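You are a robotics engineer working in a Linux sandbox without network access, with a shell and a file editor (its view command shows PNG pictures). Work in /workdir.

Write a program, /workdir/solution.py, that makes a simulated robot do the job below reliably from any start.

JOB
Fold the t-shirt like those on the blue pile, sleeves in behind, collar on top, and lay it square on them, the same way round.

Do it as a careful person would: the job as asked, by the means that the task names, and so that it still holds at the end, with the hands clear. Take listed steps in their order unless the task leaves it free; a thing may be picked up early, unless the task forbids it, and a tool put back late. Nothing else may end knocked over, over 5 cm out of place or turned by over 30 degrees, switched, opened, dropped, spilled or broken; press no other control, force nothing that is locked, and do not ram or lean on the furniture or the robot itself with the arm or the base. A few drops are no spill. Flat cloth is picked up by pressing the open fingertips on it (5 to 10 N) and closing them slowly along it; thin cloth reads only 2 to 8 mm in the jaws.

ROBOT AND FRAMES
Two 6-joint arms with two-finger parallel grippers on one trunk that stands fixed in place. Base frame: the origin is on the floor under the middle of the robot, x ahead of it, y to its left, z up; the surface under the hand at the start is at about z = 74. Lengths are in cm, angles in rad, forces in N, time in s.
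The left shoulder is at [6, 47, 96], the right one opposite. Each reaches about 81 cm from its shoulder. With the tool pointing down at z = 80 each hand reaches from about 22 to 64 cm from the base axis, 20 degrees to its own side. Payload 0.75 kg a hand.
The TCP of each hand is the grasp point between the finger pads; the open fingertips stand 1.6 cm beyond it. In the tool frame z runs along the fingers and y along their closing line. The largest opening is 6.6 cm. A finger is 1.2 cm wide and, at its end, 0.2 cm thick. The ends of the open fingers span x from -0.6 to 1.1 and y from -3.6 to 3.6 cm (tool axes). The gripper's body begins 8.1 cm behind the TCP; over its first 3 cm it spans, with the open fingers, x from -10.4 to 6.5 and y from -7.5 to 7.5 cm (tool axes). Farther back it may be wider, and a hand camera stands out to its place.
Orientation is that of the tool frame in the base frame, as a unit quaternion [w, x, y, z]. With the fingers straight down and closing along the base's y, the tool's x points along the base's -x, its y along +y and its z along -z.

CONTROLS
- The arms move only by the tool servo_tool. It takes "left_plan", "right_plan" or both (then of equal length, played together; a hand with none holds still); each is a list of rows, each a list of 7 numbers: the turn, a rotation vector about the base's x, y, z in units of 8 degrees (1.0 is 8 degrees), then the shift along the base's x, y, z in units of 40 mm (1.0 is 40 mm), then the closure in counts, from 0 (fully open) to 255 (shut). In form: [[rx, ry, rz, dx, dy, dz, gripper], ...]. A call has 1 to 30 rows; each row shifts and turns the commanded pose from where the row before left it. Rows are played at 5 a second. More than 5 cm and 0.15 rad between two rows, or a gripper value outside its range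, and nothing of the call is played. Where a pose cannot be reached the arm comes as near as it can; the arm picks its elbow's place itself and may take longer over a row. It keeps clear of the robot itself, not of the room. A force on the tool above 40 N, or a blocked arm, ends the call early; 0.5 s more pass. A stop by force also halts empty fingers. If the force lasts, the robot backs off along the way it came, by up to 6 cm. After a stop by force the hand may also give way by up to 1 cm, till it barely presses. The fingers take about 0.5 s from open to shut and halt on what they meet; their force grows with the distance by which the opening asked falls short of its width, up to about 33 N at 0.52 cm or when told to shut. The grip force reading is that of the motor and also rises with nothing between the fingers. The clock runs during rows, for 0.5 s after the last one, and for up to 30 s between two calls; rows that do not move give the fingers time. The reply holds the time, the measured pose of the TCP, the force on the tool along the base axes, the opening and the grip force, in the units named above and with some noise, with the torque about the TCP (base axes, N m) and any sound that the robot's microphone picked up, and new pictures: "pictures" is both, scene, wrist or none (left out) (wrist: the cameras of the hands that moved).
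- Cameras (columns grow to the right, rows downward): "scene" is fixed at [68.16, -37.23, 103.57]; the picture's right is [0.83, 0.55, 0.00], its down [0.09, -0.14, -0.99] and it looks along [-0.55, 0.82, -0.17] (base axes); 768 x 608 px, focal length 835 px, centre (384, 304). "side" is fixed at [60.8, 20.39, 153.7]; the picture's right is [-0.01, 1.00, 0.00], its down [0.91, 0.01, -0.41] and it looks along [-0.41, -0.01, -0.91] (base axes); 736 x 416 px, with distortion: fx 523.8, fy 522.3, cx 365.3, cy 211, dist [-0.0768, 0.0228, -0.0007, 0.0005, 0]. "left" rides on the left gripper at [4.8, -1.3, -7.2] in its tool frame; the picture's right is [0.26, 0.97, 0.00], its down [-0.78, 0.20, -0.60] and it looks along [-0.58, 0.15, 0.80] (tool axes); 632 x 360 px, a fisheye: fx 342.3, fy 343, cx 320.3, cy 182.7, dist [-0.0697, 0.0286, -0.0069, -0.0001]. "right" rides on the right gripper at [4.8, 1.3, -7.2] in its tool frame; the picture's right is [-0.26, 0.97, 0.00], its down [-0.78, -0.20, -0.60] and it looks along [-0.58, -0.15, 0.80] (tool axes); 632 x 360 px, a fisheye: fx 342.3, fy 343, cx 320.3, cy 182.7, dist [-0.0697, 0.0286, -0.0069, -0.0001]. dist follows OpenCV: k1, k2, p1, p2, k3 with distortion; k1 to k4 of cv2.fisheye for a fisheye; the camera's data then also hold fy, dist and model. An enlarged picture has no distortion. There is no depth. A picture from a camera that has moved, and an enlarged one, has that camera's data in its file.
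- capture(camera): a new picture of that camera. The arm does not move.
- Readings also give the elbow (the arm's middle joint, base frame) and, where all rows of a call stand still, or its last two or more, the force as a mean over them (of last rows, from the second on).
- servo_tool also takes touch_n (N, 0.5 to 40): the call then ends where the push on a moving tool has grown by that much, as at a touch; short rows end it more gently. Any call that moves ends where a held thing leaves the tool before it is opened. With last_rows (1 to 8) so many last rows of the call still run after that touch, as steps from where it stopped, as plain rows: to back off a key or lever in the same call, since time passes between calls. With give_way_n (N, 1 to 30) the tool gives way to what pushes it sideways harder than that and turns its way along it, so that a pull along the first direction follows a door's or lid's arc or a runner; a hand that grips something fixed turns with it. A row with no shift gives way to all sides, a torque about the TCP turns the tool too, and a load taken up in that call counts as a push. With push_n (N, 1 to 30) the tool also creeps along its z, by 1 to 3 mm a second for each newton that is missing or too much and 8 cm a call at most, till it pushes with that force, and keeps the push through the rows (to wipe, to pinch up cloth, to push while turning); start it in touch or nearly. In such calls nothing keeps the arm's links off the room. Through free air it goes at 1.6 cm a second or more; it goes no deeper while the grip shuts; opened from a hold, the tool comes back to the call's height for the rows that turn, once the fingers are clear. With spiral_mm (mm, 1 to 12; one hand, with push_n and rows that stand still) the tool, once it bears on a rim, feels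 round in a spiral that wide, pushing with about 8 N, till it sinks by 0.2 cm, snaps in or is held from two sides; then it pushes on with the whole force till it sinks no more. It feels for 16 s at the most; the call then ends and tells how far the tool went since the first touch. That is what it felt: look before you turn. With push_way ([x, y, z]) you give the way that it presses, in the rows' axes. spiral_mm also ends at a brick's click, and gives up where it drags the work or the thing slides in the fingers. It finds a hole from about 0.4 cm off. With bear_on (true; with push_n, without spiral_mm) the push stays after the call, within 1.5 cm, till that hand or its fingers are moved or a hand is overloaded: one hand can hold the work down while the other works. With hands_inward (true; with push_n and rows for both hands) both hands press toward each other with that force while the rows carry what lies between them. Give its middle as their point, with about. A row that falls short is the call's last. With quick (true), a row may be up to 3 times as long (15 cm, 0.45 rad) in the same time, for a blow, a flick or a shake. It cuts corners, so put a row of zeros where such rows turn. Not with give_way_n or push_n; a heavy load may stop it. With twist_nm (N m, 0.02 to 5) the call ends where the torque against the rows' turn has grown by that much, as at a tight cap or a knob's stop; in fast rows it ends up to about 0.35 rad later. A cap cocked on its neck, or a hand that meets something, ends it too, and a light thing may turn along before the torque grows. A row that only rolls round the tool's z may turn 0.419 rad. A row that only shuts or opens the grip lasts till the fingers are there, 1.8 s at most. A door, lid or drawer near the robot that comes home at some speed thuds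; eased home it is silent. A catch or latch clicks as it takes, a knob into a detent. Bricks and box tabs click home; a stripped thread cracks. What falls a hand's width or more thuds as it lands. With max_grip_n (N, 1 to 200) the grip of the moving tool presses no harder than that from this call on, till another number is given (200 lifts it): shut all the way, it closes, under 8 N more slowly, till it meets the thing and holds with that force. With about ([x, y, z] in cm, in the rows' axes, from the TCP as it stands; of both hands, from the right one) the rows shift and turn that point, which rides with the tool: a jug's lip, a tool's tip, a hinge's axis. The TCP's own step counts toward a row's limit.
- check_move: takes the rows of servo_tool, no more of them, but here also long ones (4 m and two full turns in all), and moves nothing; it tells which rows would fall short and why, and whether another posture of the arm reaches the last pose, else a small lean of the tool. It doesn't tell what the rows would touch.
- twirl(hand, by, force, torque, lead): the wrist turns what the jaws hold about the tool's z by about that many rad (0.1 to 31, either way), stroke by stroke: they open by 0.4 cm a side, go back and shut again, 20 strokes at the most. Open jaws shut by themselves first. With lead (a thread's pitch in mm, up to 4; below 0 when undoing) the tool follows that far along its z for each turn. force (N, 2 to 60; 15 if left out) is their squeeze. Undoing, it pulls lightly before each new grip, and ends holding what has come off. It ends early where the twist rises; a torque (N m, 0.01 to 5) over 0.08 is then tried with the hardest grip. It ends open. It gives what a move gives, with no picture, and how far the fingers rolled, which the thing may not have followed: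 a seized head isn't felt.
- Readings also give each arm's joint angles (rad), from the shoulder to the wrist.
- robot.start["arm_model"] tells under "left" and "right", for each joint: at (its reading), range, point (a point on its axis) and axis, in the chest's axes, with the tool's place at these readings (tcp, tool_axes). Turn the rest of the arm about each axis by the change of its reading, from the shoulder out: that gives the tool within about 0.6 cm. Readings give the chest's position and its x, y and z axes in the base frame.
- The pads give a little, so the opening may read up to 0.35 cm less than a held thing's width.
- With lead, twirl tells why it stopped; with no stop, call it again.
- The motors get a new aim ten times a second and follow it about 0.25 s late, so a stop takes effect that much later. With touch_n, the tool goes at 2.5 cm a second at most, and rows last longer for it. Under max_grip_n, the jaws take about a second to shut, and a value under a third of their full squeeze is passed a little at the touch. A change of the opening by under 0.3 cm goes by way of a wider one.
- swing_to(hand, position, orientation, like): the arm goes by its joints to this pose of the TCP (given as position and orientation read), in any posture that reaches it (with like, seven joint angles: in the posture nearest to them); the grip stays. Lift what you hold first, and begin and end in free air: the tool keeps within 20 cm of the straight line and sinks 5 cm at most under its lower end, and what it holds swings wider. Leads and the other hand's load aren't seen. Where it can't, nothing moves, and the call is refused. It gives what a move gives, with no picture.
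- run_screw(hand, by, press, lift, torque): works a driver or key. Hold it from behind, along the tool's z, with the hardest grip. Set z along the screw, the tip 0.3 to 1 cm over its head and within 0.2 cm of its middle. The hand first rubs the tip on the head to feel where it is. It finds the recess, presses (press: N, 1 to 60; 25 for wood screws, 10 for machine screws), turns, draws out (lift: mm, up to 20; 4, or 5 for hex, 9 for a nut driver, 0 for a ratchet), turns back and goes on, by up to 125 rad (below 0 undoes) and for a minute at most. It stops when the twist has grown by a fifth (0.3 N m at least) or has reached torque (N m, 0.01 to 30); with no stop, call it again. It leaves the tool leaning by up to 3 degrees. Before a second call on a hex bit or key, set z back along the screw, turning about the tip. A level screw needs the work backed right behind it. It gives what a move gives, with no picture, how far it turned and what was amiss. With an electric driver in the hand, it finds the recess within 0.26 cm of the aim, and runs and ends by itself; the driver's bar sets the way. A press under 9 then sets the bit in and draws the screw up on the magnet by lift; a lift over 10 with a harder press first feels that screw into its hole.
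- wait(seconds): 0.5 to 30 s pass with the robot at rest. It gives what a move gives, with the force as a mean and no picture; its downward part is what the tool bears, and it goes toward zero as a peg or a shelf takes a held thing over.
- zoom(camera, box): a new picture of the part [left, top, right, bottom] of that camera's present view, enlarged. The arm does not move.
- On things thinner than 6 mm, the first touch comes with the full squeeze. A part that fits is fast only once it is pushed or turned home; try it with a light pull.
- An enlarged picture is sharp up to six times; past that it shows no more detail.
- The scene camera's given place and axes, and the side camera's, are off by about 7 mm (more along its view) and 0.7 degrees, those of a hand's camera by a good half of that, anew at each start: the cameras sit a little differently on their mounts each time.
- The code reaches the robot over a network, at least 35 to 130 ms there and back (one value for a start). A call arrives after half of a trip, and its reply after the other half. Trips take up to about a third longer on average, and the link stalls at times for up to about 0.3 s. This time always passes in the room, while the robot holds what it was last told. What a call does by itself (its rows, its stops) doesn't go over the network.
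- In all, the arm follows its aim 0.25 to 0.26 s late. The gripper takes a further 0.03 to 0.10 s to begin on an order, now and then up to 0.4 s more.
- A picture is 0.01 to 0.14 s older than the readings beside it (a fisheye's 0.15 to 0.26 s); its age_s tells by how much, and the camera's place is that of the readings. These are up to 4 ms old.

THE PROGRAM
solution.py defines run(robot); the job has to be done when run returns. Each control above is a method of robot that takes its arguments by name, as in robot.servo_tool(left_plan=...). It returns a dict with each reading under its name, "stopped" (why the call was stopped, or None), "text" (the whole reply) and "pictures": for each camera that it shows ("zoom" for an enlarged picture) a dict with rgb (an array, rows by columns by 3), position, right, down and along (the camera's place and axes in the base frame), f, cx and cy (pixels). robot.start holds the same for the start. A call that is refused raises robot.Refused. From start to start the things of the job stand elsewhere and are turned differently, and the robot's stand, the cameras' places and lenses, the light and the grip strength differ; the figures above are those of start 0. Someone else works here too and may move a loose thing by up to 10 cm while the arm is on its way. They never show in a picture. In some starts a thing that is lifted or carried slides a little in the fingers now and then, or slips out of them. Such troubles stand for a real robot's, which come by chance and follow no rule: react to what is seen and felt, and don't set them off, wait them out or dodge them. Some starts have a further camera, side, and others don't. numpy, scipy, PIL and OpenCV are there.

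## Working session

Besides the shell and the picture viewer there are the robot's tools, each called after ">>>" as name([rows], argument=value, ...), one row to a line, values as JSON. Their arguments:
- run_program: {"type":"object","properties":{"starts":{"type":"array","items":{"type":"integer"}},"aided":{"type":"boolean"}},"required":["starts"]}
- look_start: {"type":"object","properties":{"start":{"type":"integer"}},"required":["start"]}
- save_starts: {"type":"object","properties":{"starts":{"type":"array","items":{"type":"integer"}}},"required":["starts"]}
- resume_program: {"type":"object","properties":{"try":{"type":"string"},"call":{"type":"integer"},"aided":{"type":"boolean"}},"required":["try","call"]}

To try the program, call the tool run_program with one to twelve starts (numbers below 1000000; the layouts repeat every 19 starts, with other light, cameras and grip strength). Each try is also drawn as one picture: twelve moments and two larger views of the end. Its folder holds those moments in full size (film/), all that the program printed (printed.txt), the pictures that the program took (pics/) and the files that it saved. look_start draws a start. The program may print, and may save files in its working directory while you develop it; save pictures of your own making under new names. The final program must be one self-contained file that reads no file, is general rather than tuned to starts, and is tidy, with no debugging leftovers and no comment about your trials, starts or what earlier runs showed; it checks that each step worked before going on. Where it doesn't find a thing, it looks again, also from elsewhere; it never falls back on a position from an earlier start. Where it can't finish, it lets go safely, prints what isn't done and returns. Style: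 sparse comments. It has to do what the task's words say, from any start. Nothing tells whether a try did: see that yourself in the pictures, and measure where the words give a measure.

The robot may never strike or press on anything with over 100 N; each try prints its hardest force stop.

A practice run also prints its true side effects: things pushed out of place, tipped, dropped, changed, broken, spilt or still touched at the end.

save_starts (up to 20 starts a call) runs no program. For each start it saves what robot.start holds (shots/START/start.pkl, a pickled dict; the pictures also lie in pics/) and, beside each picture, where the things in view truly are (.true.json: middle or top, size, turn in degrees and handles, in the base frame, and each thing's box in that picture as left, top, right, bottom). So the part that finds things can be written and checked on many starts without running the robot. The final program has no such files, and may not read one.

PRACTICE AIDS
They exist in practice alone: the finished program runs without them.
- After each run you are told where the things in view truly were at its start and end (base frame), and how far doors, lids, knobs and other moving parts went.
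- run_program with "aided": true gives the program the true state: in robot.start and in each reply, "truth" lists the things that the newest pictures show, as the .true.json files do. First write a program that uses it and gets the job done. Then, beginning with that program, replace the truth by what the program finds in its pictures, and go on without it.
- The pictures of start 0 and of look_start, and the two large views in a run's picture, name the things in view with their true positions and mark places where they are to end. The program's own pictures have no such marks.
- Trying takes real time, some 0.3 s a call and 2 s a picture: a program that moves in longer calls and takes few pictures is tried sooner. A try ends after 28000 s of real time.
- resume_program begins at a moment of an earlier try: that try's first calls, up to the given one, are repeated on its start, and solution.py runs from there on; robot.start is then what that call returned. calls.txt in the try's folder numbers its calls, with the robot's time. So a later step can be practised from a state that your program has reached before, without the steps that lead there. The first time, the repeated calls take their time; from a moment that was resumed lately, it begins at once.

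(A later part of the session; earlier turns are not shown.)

View /workdir/pics/all_side.png

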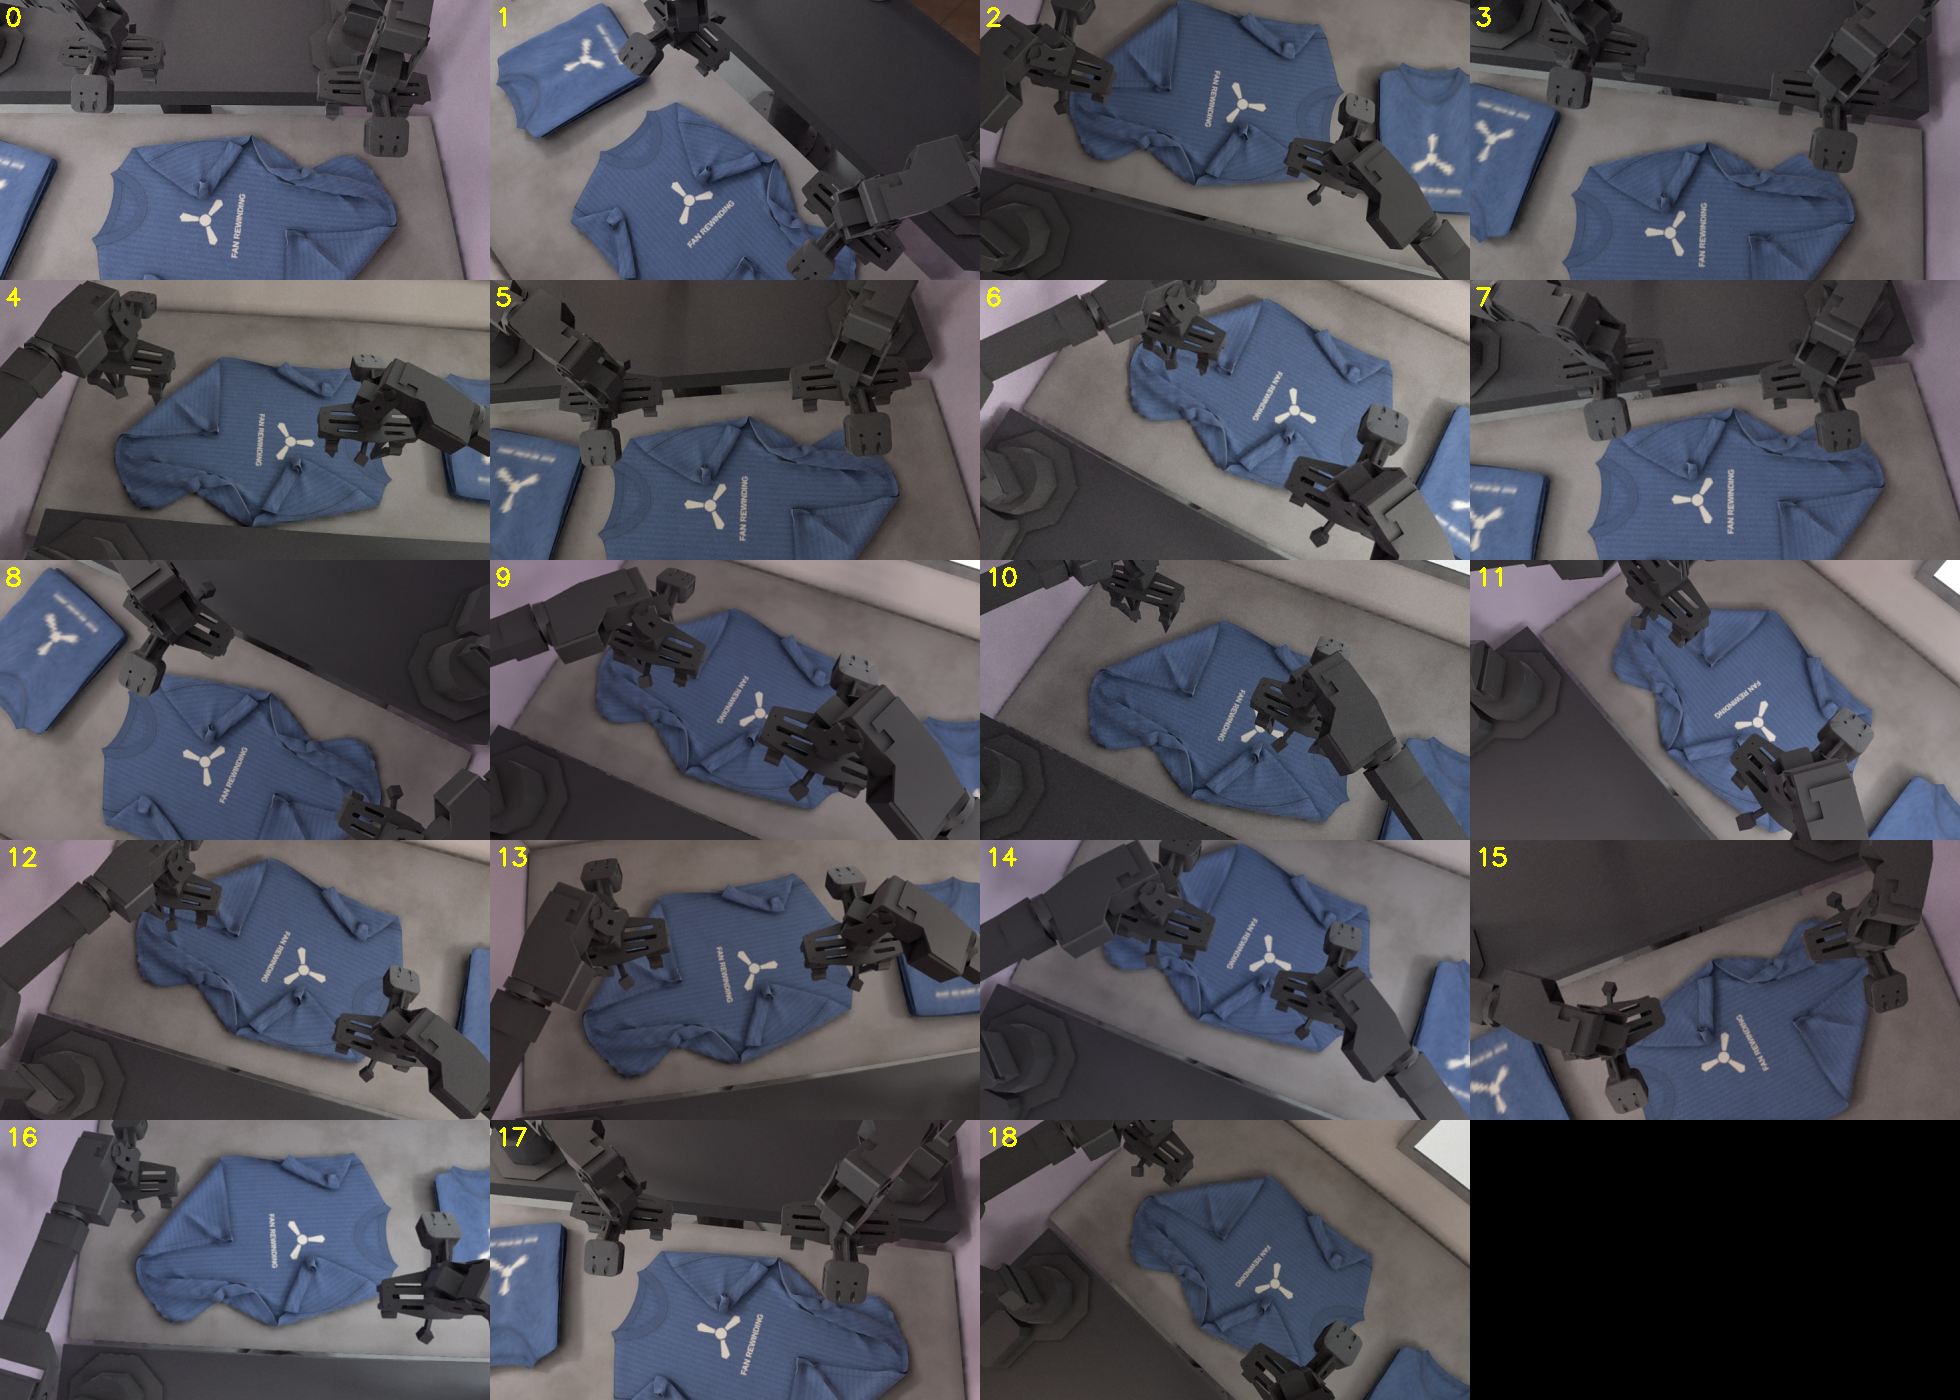

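View /workdir/pics/all_right.png

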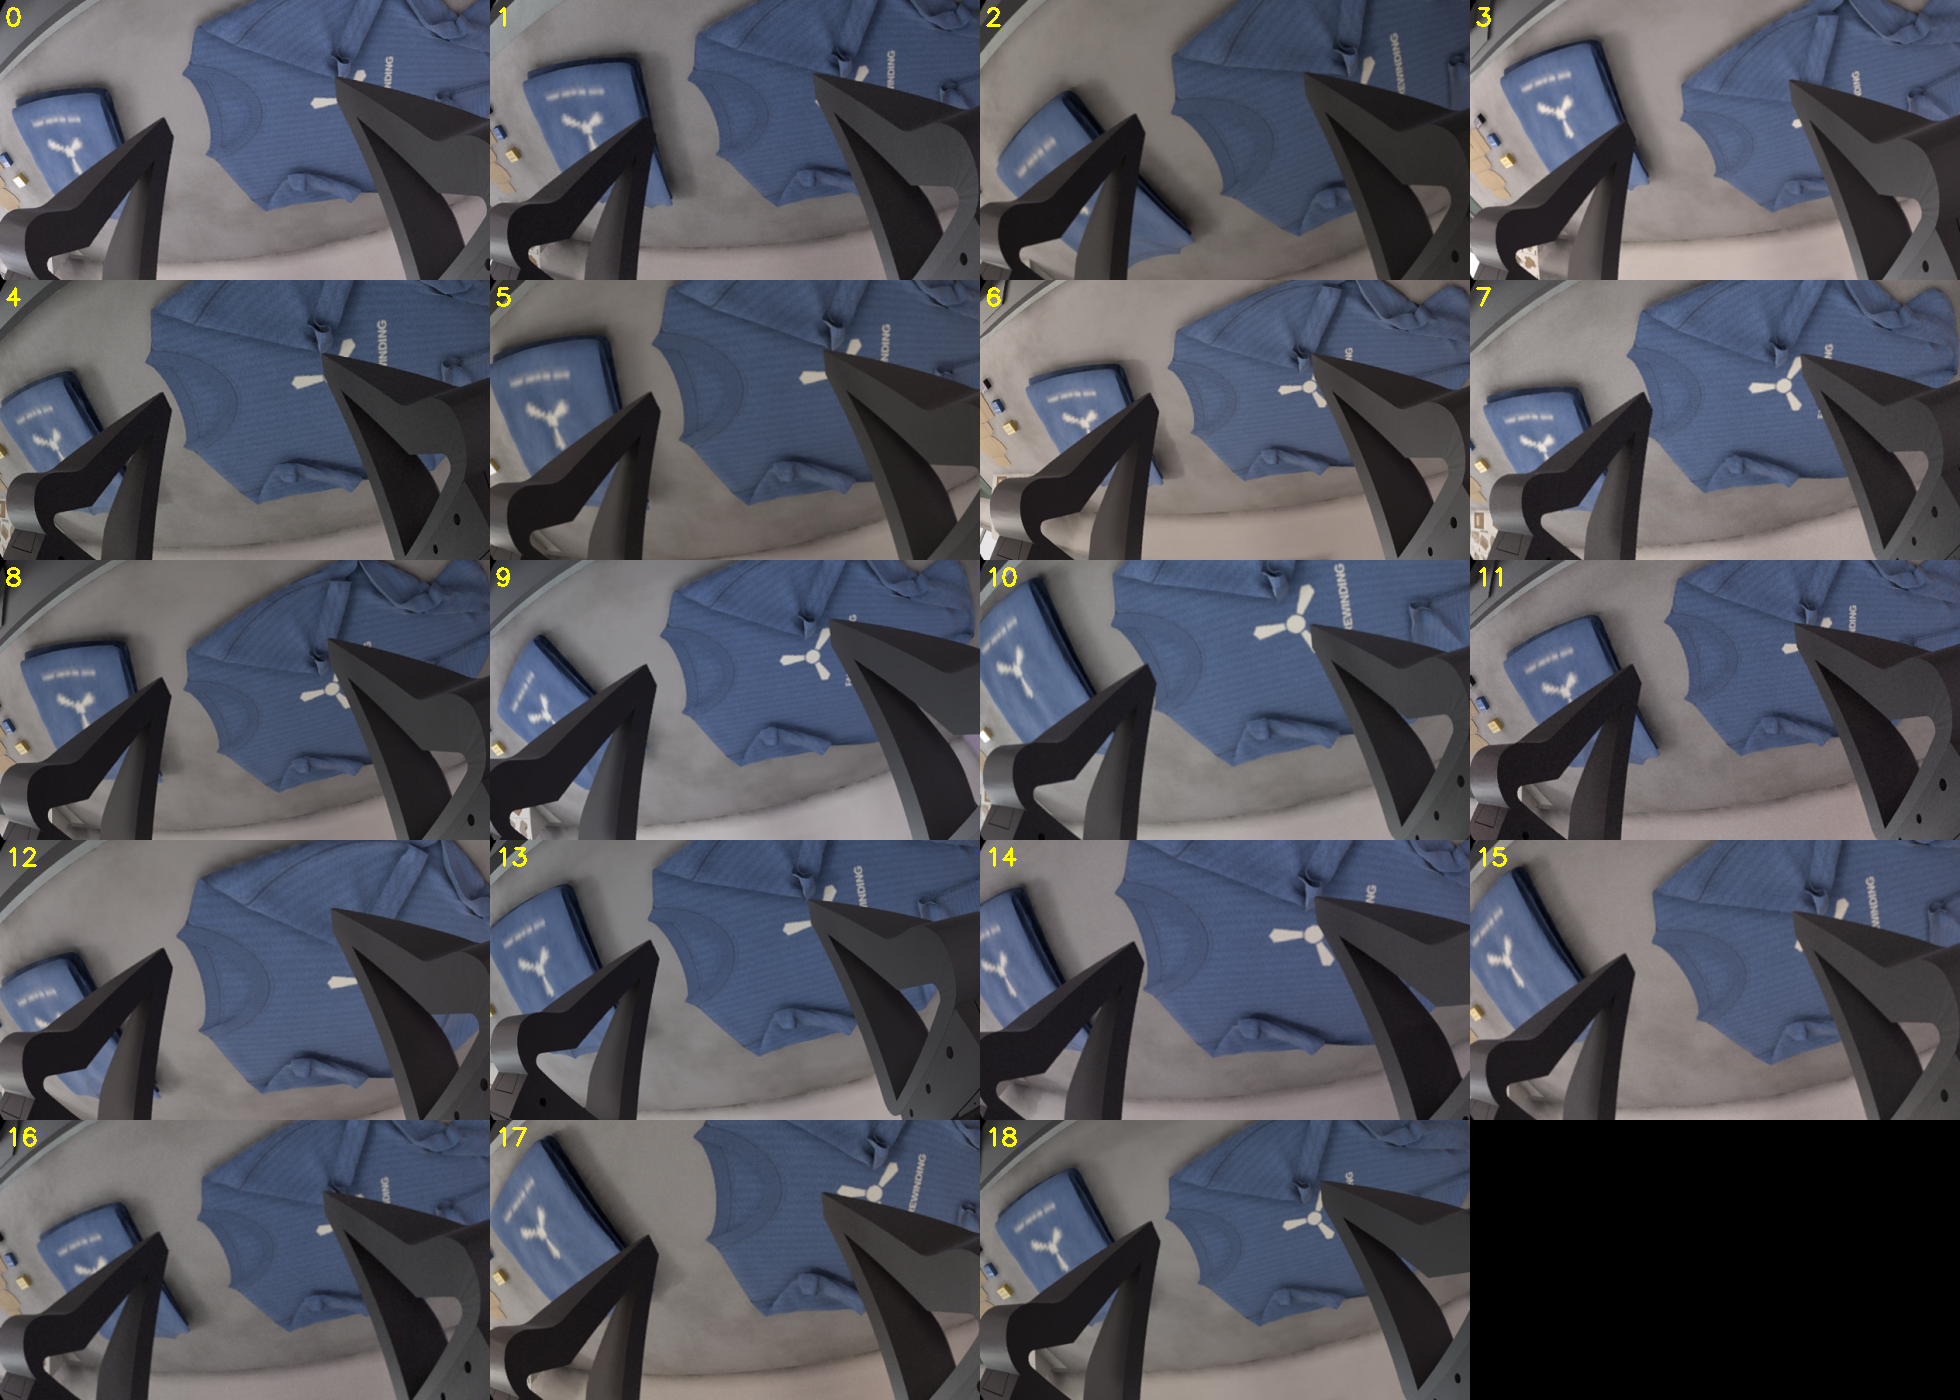

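View /workdir/pics/all_scene.png

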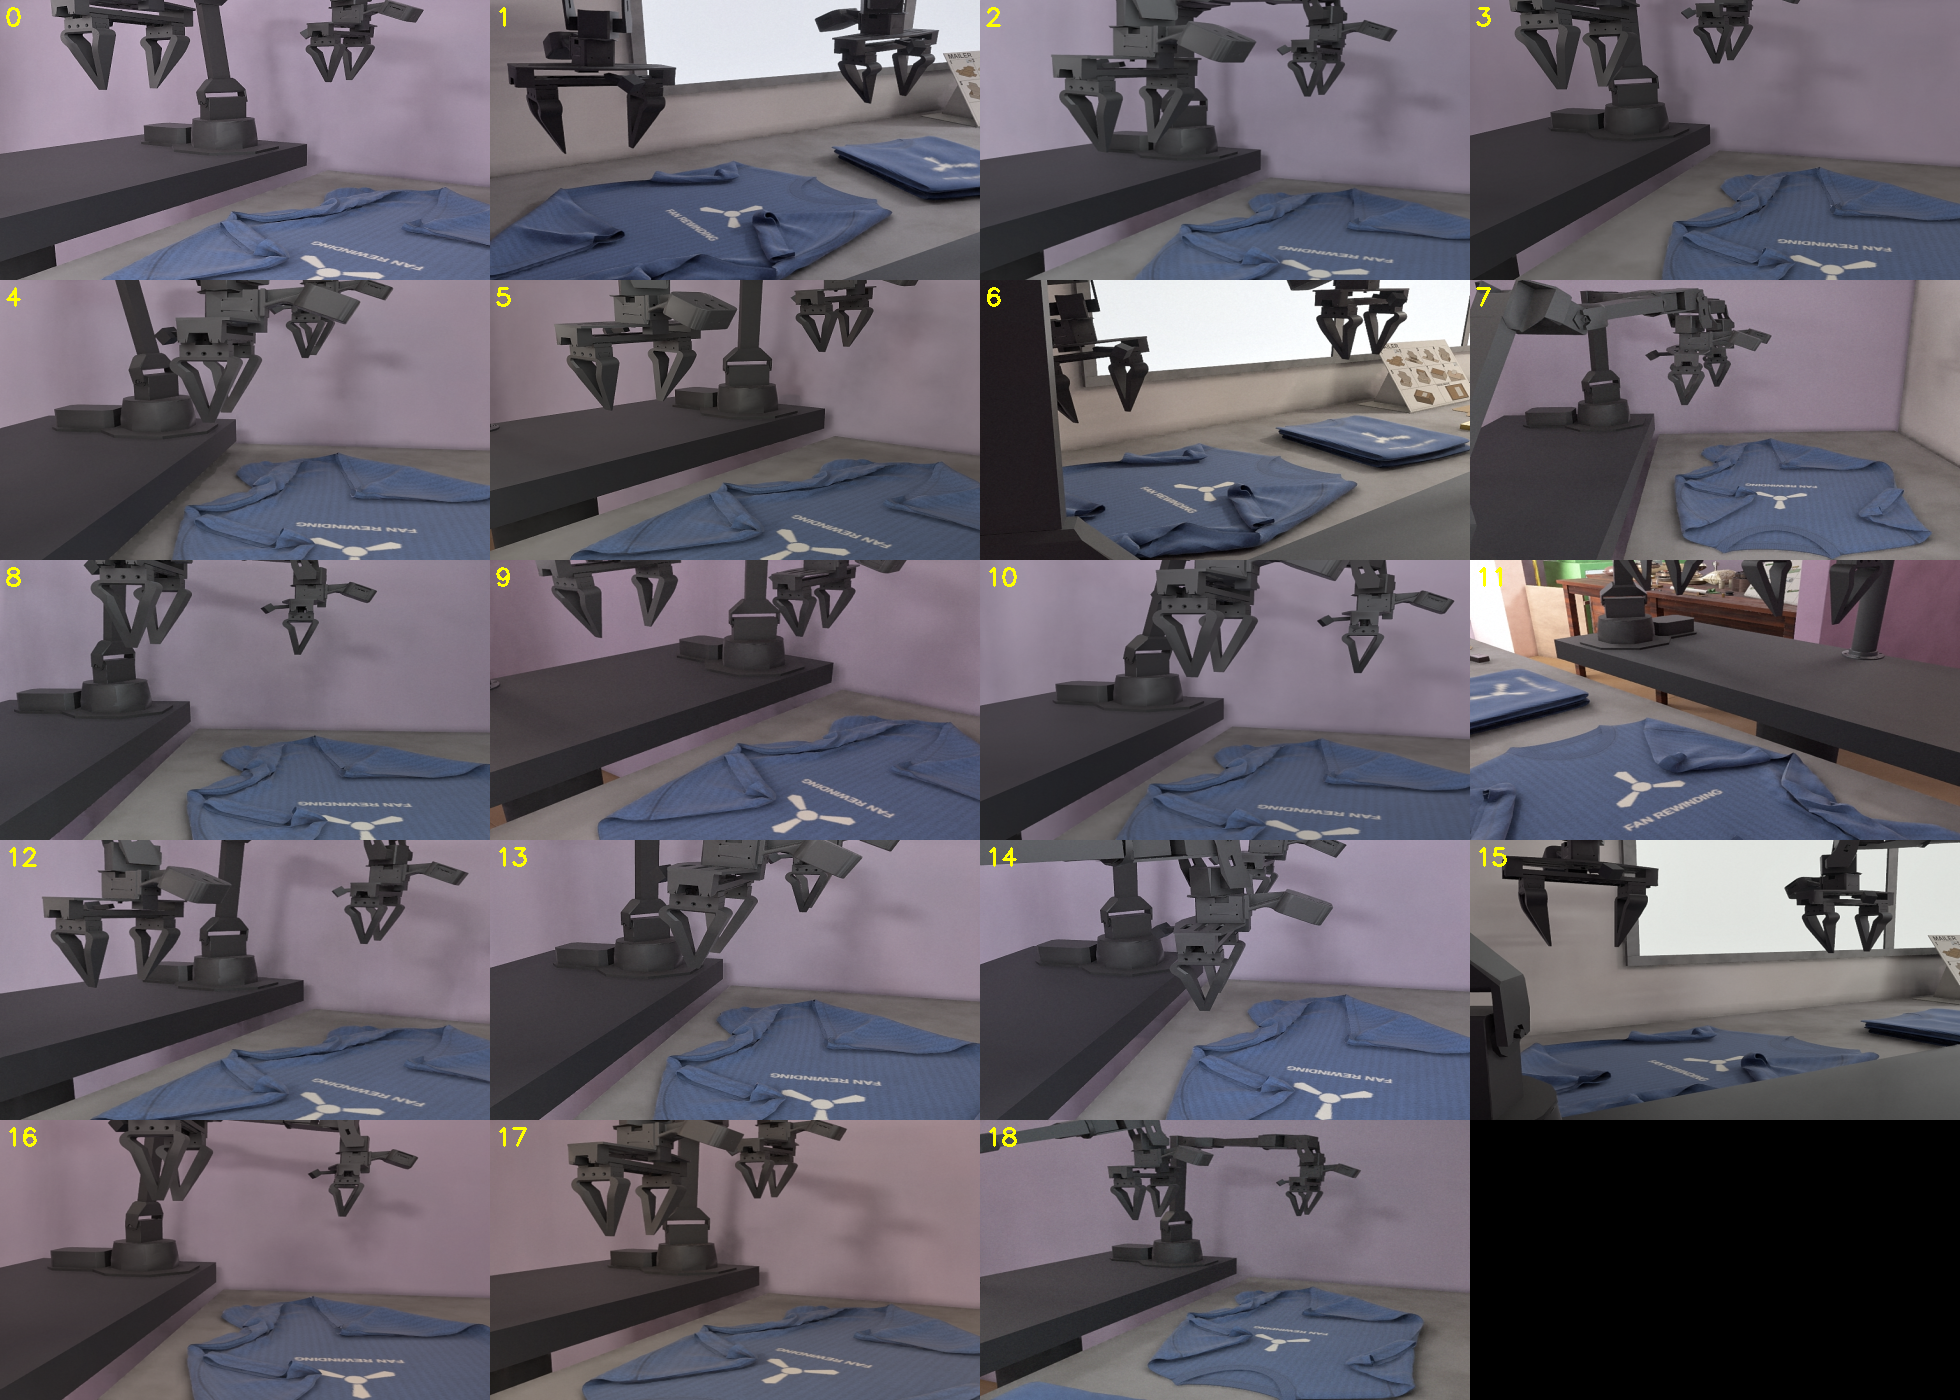

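View /workdir/shots/16/pics/000_side.png

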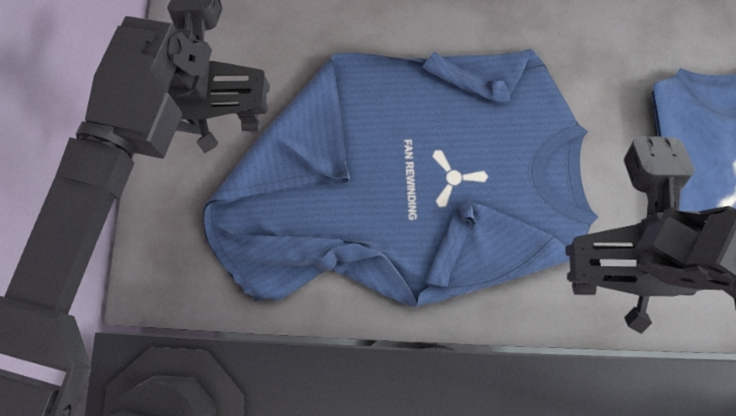

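>>> look_start(start=1)

```text
clock: 0.0
left_position: [36.73, 29.64, 100.61]
left_orientation: [-0.006, 0.001, 1.0, 0.004]
left_contact_force: [0.4, -0.6, 0.1]
left_ft_torque: [0.02, 0.0, 0.03]
left_opening: 6.6
left_grasp_force: 0.0
left_joint angles: [0.515, 0.003, 0.0, 1.749, 0.0, 1.405, 0.513]
left_elbow: [11.29, 44.01, 126.0]
right_position: [34.45, -7.28, 103.57]
right_orientation: [-0.005, -0.003, 1.0, -0.006]
right_contact_force: [0.5, 0.0, 0.3]
right_ft_torque: [0.0, 0.04, -0.03]
right_opening: 6.6
right_grasp_force: 0.1
right_joint angles: [0.949, 0.494, 0.0, 0.944, 0.002, 1.721, 0.942]
right_elbow: [17.29, -31.2, 119.58]
chest position: [-0.01, 0.0, 96.0]
chest axes: [[1.0, -0.0002, 0.0], [0.0002, 1.0, 0.0], [0.0, 0.0, 1.0]]
pictures: runs/002_start1/pics/000_scene.png, runs/002_start1/pics/000_right.png, runs/002_start1/pics/000_left.png, runs/002_start1/pics/000_side.png
```

```bash
cd /workdir; which gcc g++ cc clang tcc; python3 -V; python3 -c "import numba" ; python3 -c "import matplotlib"; mkdir -p dev; cat > dev/cam.py <<'E'
import numpy as np, cv2
def project(p, P):
    R=np.array([p['right'],p['down'],p['along']],float)
    q=(np.asarray(P,float)-np.array(p['position']))@R.T
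    fy=p.get('fy',p['f']); m=p.get('model')
    x,y,z=q[...,0],q[...,1],q[...,2]
    if m=='fisheye':
        r=np.hypot(x,y)+1e-9; t=np.arctan2(r,z); k=p['dist']
        td=t*(1+k[0]*t**2+k[1]*t**4+k[2]*t**6+k[3]*t**8)
        a,b=x/r*td,y/r*td; ok=t<1.25
    else:
        ok=z>1e-3; z=np.where(ok,z,1); a,b=x/z,y/z
        if m:
            k=p['dist']; r2=a*a+b*b; g=1+k[0]*r2+k[1]*r2**2+k[4]*r2**3
            a,b=a*g+2*k[2]*a*b+k[3]*(r2+2*a*a),b*g+k[2]*(r2+2*b*b)+2*k[3]*a*b
    u=np.where(ok,p['f']*a+p['cx'],-1e4); v=np.where(ok,fy*b+p['cy'],-1e4)
    return np.stack([u,v],-1)
def ortho(p,z=74.2,xr=(10,95),yr=(-80,65),s=8,grid=True):
    xs=xr[1]-np.arange(int((xr[1]-xr[0])*s))/s; ys=yr[1]-np.arange(int((yr[1]-yr[0])*s))/s
    X,Y=np.meshgrid(xs,ys,indexing='ij')
    uv=project(p,np.stack([X,Y,X*0+z],-1)).astype(np.float32)
    im=cv2.remap(np.ascontiguousarray(p['rgb'][:,:,::-1]),uv[...,0]-.5,uv[...,1]-.5,cv2.INTER_LINEAR)
    if grid:
        for x in range(int(np.ceil(xr[0]/10))*10,xr[1],10):
            cv2.putText(im,str(x),(0,int((xr[1]-x)*s)),0,0.4,(0,255,255),1)
            for y in range(int(np.ceil(yr[0]/10))*10,yr[1],10):
                cv2.drawMarker(im,(int((yr[1]-y)*s),int((xr[1]-x)*s)),(0,255,255),cv2.MARKER_CROSS,5)
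        for y in range(int(np.ceil(yr[0]/10))*10,yr[1],10):
            cv2.putText(im,str(y),(int((yr[1]-y)*s)-8,12),0,0.4,(0,255,255),1)
    return im
E
python3 -c "
import sys; sys.path.insert(0,'dev')
from cam import *
import pickle
ims=[]
for s in (1,2,16,4):
    d=pickle.load(open(f'shots/{s}/start.pkl','rb'))
    ims.append(ortho(d['pictures']['side'],s=6))
cv2.imwrite('pics/o.png',np.vstack([np.hstack(ims[:2]),np.hstack(ims[2:])]))
"; cat shots/*/pics/*.true.json | grep -o '"name": "[^"]*"' | sort | uniq -c
```

```text
Python 3.13.15
     76 "name": "blue work t-shirt"
     20 "name": "folded blue t-shirt"which: no gcc in (/usr/local/sbin:/usr/local/bin:/usr/sbin:/usr/bin:/sbin:/bin)
which: no g++ in (/usr/local/sbin:/usr/local/bin:/usr/sbin:/usr/bin:/sbin:/bin)
which: no cc in (/usr/local/sbin:/usr/local/bin:/usr/sbin:/usr/bin:/sbin:/bin)
which: no clang in (/usr/local/sbin:/usr/local/bin:/usr/sbin:/usr/bin:/sbin:/bin)
which: no tcc in (/usr/local/sbin:/usr/local/bin:/usr/sbin:/usr/bin:/sbin:/bin)
Traceback (most recent call last):
  File "<string>", line 1, in <module>
    import numba
ModuleNotFoundError: No module named 'numba'
Traceback (most recent call last):
  File "<string>", line 1, in <module>
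    import matplotlib
ModuleNotFoundError: No module named 'matplotlib'
```

View /workdir/pics/o.png

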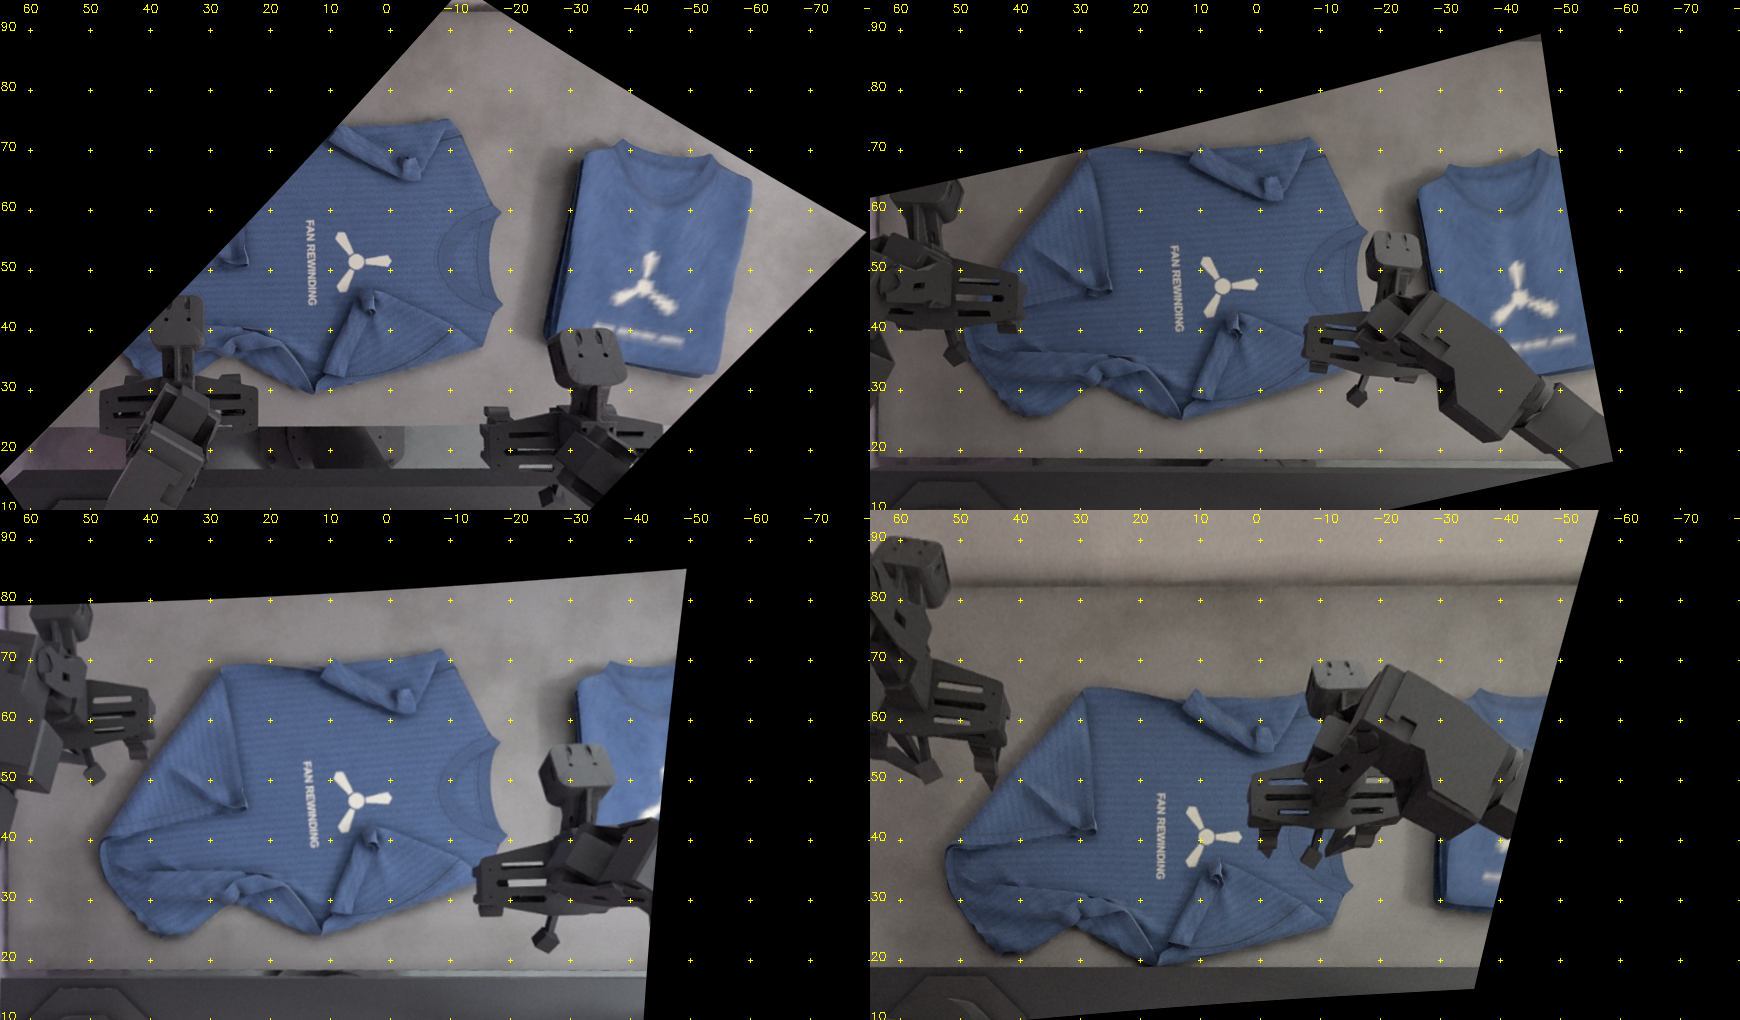

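```bash
cd /workdir; cat > dev/lib0.py <<'E'
import pickle, time
import numpy as np, cv2
from scipy.spatial.transform import Rotation as Rot
HANDS=('left','right')
SH={'left':np.array([6,47,96.]),'right':np.array([6,-47,96.])}
DOWN=Rot.from_matrix(np.diag([-1.,1,-1]))
def quat(q): return Rot.from_quat([q[1],q[2],q[3],q[0]])
def tool(yaw=0,tilt=0,roll=0):
    return Rot.from_euler('z',yaw,degrees=True)*Rot.from_euler('y',-tilt,degrees=True)*Rot.from_euler('z',roll,degrees=True)*DOWN
def azim(h,p): return np.degrees(np.arctan2(p[1]-SH[h][1],p[0]-SH[h][0]))
class Rig:
    def __init__(s,robot):
        s.r=robot; s.last=robot.start; s.log=[]; s.n=0
        s.p={h:np.array(s.last[h+'_position'],float) for h in HANDS}
        s.R={h:quat(s.last[h+'_orientation']) for h in HANDS}
        s.g={h:(255 if s.last[h+'_opening']<1.5 else 0) for h in HANDS}
        s.t0=time.time()
    def pos(s,h): return np.array(s.last[h+'_position'],float)
    def show(s,tag,hands=HANDS):
        o=s.last
        for h in hands:
            e=(quat(o[h+'_orientation'])*s.R[h].inv()).as_rotvec(degrees=True)
            print(f"{s.n} {tag} t={o['clock']:.1f} {h[0]} p={o[h+'_position']} err={np.round(s.pos(h)-s.p[h],2)} rot={np.round(e,1)} F={o[h+'_contact_force']} op={o[h+'_opening']} gf={o[h+'_grasp_force']} {o['stopped'] or ''}")
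    def call(s,tag,**kw):
        s.last=s.r.servo_tool(**kw); s.n+=1
        s.show(tag,[h for h in HANDS if h+'_plan' in kw]); return s.last
    def move(s,tag='',step=3.,hold=0,**goals):
        kw={k:goals.pop(k) for k in list(goals) if k not in HANDS}
        goals={h:(g if isinstance(g,list) else [g]) for h,g in goals.items()}
        rows={h:[] for h in goals}
        for i in range(len(next(iter(goals.values())))):
            seg={}; n=1
            for h in goals:
                p,R,g=goals[h][i]
                p=s.p[h] if p is None else np.array(p,float); R=s.R[h] if R is None else R; g=s.g[h] if g is None else g
                rv=(R*s.R[h].inv()).as_rotvec(degrees=True)
                n=max(n,int(np.ceil(np.linalg.norm(p-s.p[h])/step)),int(np.ceil(np.linalg.norm(rv)/7.5)))
                seg[h]=(p-s.p[h],rv,s.g[h],g); s.p[h],s.R[h],s.g[h]=p,R,g
            for h,(d,rv,g0,g1) in seg.items():
                rows[h]+=[[*map(float,rv/8/n),*map(float,d/4/n),float(g0+(g1-g0)*(k+1)/n)] for k in range(n)]
        for h in rows: rows[h]+=[[0,0,0,0,0,0,float(s.g[h])]]*hold
        N=len(next(iter(rows.values())))
        for a in range(0,N,30):
            s.call(tag,**{h+'_plan':rows[h][a:a+30] for h in rows},**kw)
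        return s.last
    def snap(s,tag,*cams):
        for c in cams:
            o=s.r.capture(camera=c); s.n+=1
            s.log.append(dict(tag=tag,cam=c,pic=o['pictures'][c],truth=o.get('truth'),read={k:v for k,v in s.last.items() if k not in('pictures','text')}))
            if o.get('truth') and c==cams[0]: print(tag,o['truth'])
        pickle.dump(s.log,open('log.pkl','wb'))
E
cat > dev/e1.py <<'E'
def run(robot):
    g=Rig(robot)
    T=[t for t in robot.start['truth'] if 'work' in t['name']] if isinstance(robot.start['truth'],list) else None
    print(robot.start['truth'])
    g.move('zero',left=(None,None,None),right=(None,None,None))
    g.move('zero',left=(None,None,None),right=(None,None,None))
    print(g.last['text'])
    g.move('up',left=([30,30,116],tool(0,-10),255),right=([30,-30,116],tool(0,-10),0),hold=2)
    g.snap('up','left','right','side')
    g.move('up2',left=([36,30,112],tool(0,-20),0),right=([36,-40,112],tool(0,-20),255),hold=2)
    g.snap('up2','left','right')
    c=np.array([45.2,24.2,0])+[2,2,0]
    R=tool(-40,0)
    g.move('over',left=(c+[0,0,82],R,60),hold=2)
    g.snap('over','left')
    g.move('touch',left=(c+[0,0,73],R,60),step=.5,touch_n=5)
    print(g.last['text'])
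    g.snap('touch','left')
    g.call('zero',left_plan=[[0,0,0,0,0,0,60]]*3)
    g.call('close',left_plan=[[0,0,0,0,0,0,float(v)] for v in np.linspace(60,255,10)],push_n=6)
    print(g.last['text'])
    g.snap('closed','left')
    g.p['left']=g.pos('left'); g.g['left']=255
    g.move('lift',left=([50,30,88],R,255),step=2)
    g.snap('lift','left','side','scene')
    g.move('lay',left=[([59,38,88],tool(-20,15),255),([68,46,78],tool(0,25),255)],step=2)
    g.snap('lay','side')
    g.move('open',left=(None,None,60),hold=3)
    g.move('away',left=[([64,46,90],None,0),([30,40,116],tool(0,-10),0)])
    g.snap('end','side','left')
    print('real',time.time()-g.t0)
E
cat dev/lib0.py dev/e1.py > solution.py
```

```text
(no output)
```

>>> run_program(starts=[16], aided=true)

```text
start 16: the program ran to its end; ended at 36 s after 26 calls; force stops 0; side effects: none; picture: runs/003_start16/film.png
truly, at the start (base frame, cm): blue work t-shirt middle [46.4, 13.5, 74.7], its own corners (two of the hem, then the upper outer ends) [[45.2, 24.2, 76.7], [25.1, 38.3, 74.2], [41.7, 3.5, 77.1], [62.0, -3.3, 76.2]], the middle of its top edge [48.5, -16.4, 74.2], 68% lying open
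truly, at the end (base frame, cm): blue work t-shirt middle [48.1, 14.5, 74.6], its own corners (two of the hem, then the upper outer ends) [[67.1, 45.5, 75.4], [27.3, 41.0, 74.2], [41.9, 3.9, 77.1], [62.0, -3.3, 76.2]], the middle of its top edge [48.3, -16.3, 74.2], 77% lying open; folded blue t-shirt middle [51.6, -43.5, 76.9], turned -86.0 degrees; folded blue t-shirt middle [52.1, -44.0, 74.9], turned -89.0 degrees
top_z': [76.0, 77.9]}, {'name': 'folded blue t-shirt', 'centre': [52.1, -44.0, 74.9], 'size': [28.6, 37.2, 2.0], 'yaw': -89.0, 'tilt': 0, 'foot_top_z': [73.6, 76.2]}]
17 lift t=26.1 l p=[49.32, 29.87, 85.99] err=[-0.68 -0.13 -2.01] rot=[-0.   1.   0.5] F=[0.9, -0.3, -3.7] op=0.32 gf=32.9 
lift [{'name': 'blue work t-shirt', 'centre': [46.3, 13.4, 75.0], 'corners': [[69.9, -9.6, 74.6], [66.6, 26.7, 75.9], [23.7, 38.4, 74.2], [33.7, -15.7, 75.2]], 'top_z': 86.3, 'own_corners': [[48.5, 30.2, 84.4], [25.1, 38.3, 74.2], [41.7, 3.5, 77.1], [62.0, -3.3, 76.2]], 'lies_open': 0.66, 'neck': [48.5, -16.4, 74.2]}, {'name': 'folded blue t-shirt', 'centre': [51.6, -43.5, 76.9], 'size': [28.6, 37.2, 2.0], 'yaw': -86.0, 'tilt': 0, 'foot_top_z': [76.0, 77.9]}, {'name': 'folded blue t-shirt', 'centre': [52.1, -44.0, 74.9], 'size': [28.6, 37.2, 2.0], 'yaw': -89.0, 'tilt': 0, 'foot_top_z': [73.6, 76.2]}]
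21 lay t=29.8 l p=[67.03, 45.53, 76.92] err=[-0.97 -0.47 -1.08] rot=[ 0.1  0.  -0.4] F=[-7.3, 0.3, 2.2] op=0.32 gf=33.5 
lay [{'name': 'blue work t-shirt', 'centre': [48.1, 14.6, 74.6], 'corners': [[69.9, -9.6, 74.6], [68.8, 46.3, 77.6], [26.0, 41.3, 74.4], [33.6, -15.2, 75.4]], 'top_z': 77.8, 'own_corners': [[66.9, 46.0, 75.3], [27.3, 40.9, 74.2], [41.9, 3.9, 77.1], [62.0, -3.3, 76.2]], 'lies_open': 0.76, 'neck': [48.3, -16.3, 74.2]}, {'name': 'folded blue t-shirt', 'centre': [51.6, -43.5, 76.9], 'size': [28.6, 37.2, 2.0], 'yaw': -86.0, 'tilt': 0, 'foot_top_z': [76.0, 77.9]}, {'name': 'folded blue t-shirt', 'centre': [52.1, -44.0, 74.9], 'size': [28.6, 37.2, 2.0], 'yaw': -89.0, 'tilt': 0, 'foot_top_z': [73.6, 76.2]}]
23 open t=31.4 l p=[67.23, 45.78, 77.06] err=[-0.77 -0.22 -0.94] rot=[ 0.4 -0.4 -0. ] F=[-5.0, 0.6, 1.7] op=5.0 gf=0.1 
24 away t=36.0 l p=[30.08, 39.93, 115.02] err=[ 0.08 -0.07 -0.98] rot=[ 0.5 -0.6 -0. ] F=[-0.7, 0.5, -1.8] op=6.61 gf=0.0 
end [{'name': 'blue work t-shirt', 'centre': [48.1, 14.5, 74.6], 'corners': [[69.9, -9.6, 74.6], [69.6, 46.3, 76.5], [26.0, 41.3, 74.4], [33.6, -15.2, 75.4]], 'top_z': 77.8, 'own_corners': [[67.1, 45.5, 75.4], [27.3, 41.0, 74.2], [41.9, 3.9, 77.1], [62.0, -3.3, 76.2]], 'lies_open': 0.77, 'neck': [48.3, -16.3, 74.2]}, {'name': 'folded blue t-shirt', 'centre': [51.6, -43.5, 76.9], 'size': [28.6, 37.2, 2.0], 'yaw': -86.0, 'tilt': 0, 'foot_top_z': [76.0, 77.9]}, {'name': 'folded blue t-shirt', 'centre': [52.1, -44.0, 74.9], 'size': [28.6, 37.2, 2.0], 'yaw': -89.0, 'tilt': 0, 'foot_top_z': [73.6, 76.2]}]
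real 391.24214792251587
```

```bash
cd /workdir; ls runs runs/*
```

```text
runs:
002_start1
003_start16

runs/002_start1:
pics

runs/003_start16:
calls.txt
film
film.png
log.pkl
pics
printed.txt
solution.py
```

```bash
cd /workdir; grep -v "'name'" runs/003_start16/printed.txt | cut -c1-220 | grep -v "^right_\|^chest"; cat runs/003_start16/calls.txt | cut -c1-150 | head -8; ls runs/003_start16/film runs/003_start16/pics
```

```text
1 zero t=0.8 l p=[44.96, 38.88, 100.8] err=[-0.01  0.01  0.  ] rot=[0. 0. 0.] F=[-0.3, 0.4, -0.4] op=6.61 gf=0.0 
1 zero t=0.8 r p=[28.11, -6.4, 105.3] err=[0.01 0.01 0.  ] rot=[0. 0. 0.] F=[2.0, 2.9, 2.4] op=6.61 gf=0.0 
2 zero t=1.6 l p=[44.96, 38.88, 100.8] err=[-0.01  0.01  0.  ] rot=[0. 0. 0.] F=[-0.1, -1.1, 0.0] op=6.61 gf=0.1 
2 zero t=1.6 r p=[28.1, -6.4, 105.29] err=[ 0.    0.01 -0.01] rot=[0. 0. 0.] F=[1.5, 2.1, 2.6] op=6.61 gf=0.0 
clock: 1.6
left_position: [44.96, 38.88, 100.8]
left_orientation: [-0.008, 0.001, 1.0, 0.001]
left_contact_force: [-0.1, -1.1, 0.0]
left_mean force: [0.35, 0.28, 0.05]
left_ft_torque: [0.02, 0.01, 0.01]
left_opening: 6.61
left_grasp_force: 0.1
left_joint angles: [0.204, 0.152, 0.0, 1.553, 0.002, 1.454, 0.202]
left_elbow: [16.2, 44.9, 124.79]
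left joints allow a turn about the tool's z of: [3.142, -2.793]
right joints allow a turn about the tool's z of: [1.92, -4.014]
3 up t=4.3 l p=[30.32, 29.97, 115.81] err=[ 0.32 -0.03 -0.19] rot=[ 0.8  0.2 -0.1] F=[-0.4, 1.0, -3.7] op=0.0 gf=25.5 
3 up t=4.3 r p=[30.24, -29.73, 115.94] err=[ 0.24  0.27 -0.06] rot=[ 0.1  0.7 -0.4] F=[-0.1, 0.0, -3.4] op=6.61 gf=0.1 
7 up2 t=6.5 l p=[36.15, 29.98, 112.2] err=[ 0.15 -0.02  0.2 ] rot=[ 0.4 -0.4  0.2] F=[-4.3, 3.2, -4.5] op=6.58 gf=0.0 
7 up2 t=6.5 r p=[35.96, -39.76, 112.5] err=[-0.04  0.24  0.5 ] rot=[ 1.2 -0.1 -0.7] F=[-5.1, -1.0, -2.9] op=0.0 gf=25.8 
10 over t=9.8 l p=[47.2, 26.16, 82.22] err=[ 0.   -0.04  0.22] rot=[-0.3 -0.1  0.2] F=[1.6, -0.7, 2.3] op=5.04 gf=0.0 
12 touch t=13.4 l p=[47.28, 26.2, 75.95] err=[0.08 0.   2.95] rot=[-0.3 -0.6  0.2] F=[0.1, -0.9, 3.8] op=5.04 gf=0.1 stopped in row 15 (left hand): the force on the tool changed by as much as was asked; the commanded pos
clock: 13.4
left_position: [47.28, 26.2, 75.95]
left_orientation: [0.006, 0.34, 0.94, -0.001]
left_contact_force: [0.1, -0.9, 3.8]
left_ft_torque: [0.04, -0.18, 0.03]
left_opening: 5.04
left_grasp_force: 0.1
left_joint angles: [0.466, 0.675, 0.0, 1.613, 0.002, 0.841, -0.23]
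left_elbow: [26.9, 36.51, 115.71]
left joints allow a turn about the tool's z of: [2.793, -3.316]
stopped in row 15 (left hand): the force on the tool changed by as much as was asked; the commanded pose now lies on the row's line, as far along as the tool got
14 zero t=14.7 l p=[47.29, 26.2, 75.97] err=[0.09 0.   2.97] rot=[-0.3 -0.5  0.2] F=[-1.5, 0.1, 2.6] op=5.04 gf=0.0 
15 close t=24.0 l p=[47.75, 26.16, 75.89] err=[ 0.55 -0.04  2.89] rot=[-0.9 -1.4  0.4] F=[-2.3, 2.1, 9.5] op=0.32 gf=32.8 
clock: 24.0
left_position: [47.75, 26.16, 75.89]
left_orientation: [0.014, 0.339, 0.941, -0.003]
left_contact_force: [-2.3, 2.1, 9.5]
left_mean force: [-2.01, 1.32, 7.97]
left_ft_torque: [-0.01, 0.06, 0.01]
left_opening: 0.32
left_grasp_force: 32.8
left_joint angles: [0.463, 0.681, 0.0, 1.609, 0.003, 0.826, -0.234]
left_elbow: [27.0, 36.5, 115.6]
left joints allow a turn about the tool's z of: [2.793, -3.316]
17 lift t=26.1 l p=[49.32, 29.87, 85.99] err=[-0.68 -0.13 -2.01] rot=[-0.   1.   0.5] F=[0.9, -0.3, -3.7] op=0.32 gf=32.9 
21 lay t=29.8 l p=[67.03, 45.53, 76.92] err=[-0.97 -0.47 -1.08] rot=[ 0.1  0.  -0.4] F=[-7.3, 0.3, 2.2] op=0.32 gf=33.5 
23 open t=31.4 l p=[67.23, 45.78, 77.06] err=[-0.77 -0.22 -0.94] rot=[ 0.4 -0.4 -0. ] F=[-5.0, 0.6, 1.7] op=5.0 gf=0.1 
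24 away t=36.0 l p=[30.08, 39.93, 115.02] err=[ 0.08 -0.07 -0.98] rot=[ 0.5 -0.6 -0. ] F=[-0.7, 0.5, -1.8] op=6.61 gf=0.0 
real 391.24214792251587
1 0.8 s servo_tool
2 1.6 s servo_tool
3 4.3 s servo_tool
4 4.4 s capture
5 4.4 s capture
6 4.5 s capture
7 6.5 s servo_tool
8 6.5 s capture
runs/003_start16/film:
00_0s.png
01_6s.png
02_6s.png
03_13s.png
04_13s.png
05_24s.png
06_24s.png
07_26s.png
08_26s.png
09_31s.png
10_31s.png
11_36s.png

runs/003_start16/pics:
000_left.json
000_left.png
000_right.json
000_right.png
000_scene.json
000_scene.png
000_side.json
000_side.png
004_left.json
004_left.png
005_right.json
005_right.png
006_side.json
006_side.png
009_left.json
009_left.png
010_right.json
010_right.png
012_left.json
012_left.png
015_left.json
015_left.png
019_left.json
019_left.png
021_left.json
021_left.png
022_side.json
022_side.png
023_scene.json
023_scene.png
025_side.json
025_side.png
029_side.json
029_side.png
030_left.json
030_left.png
```

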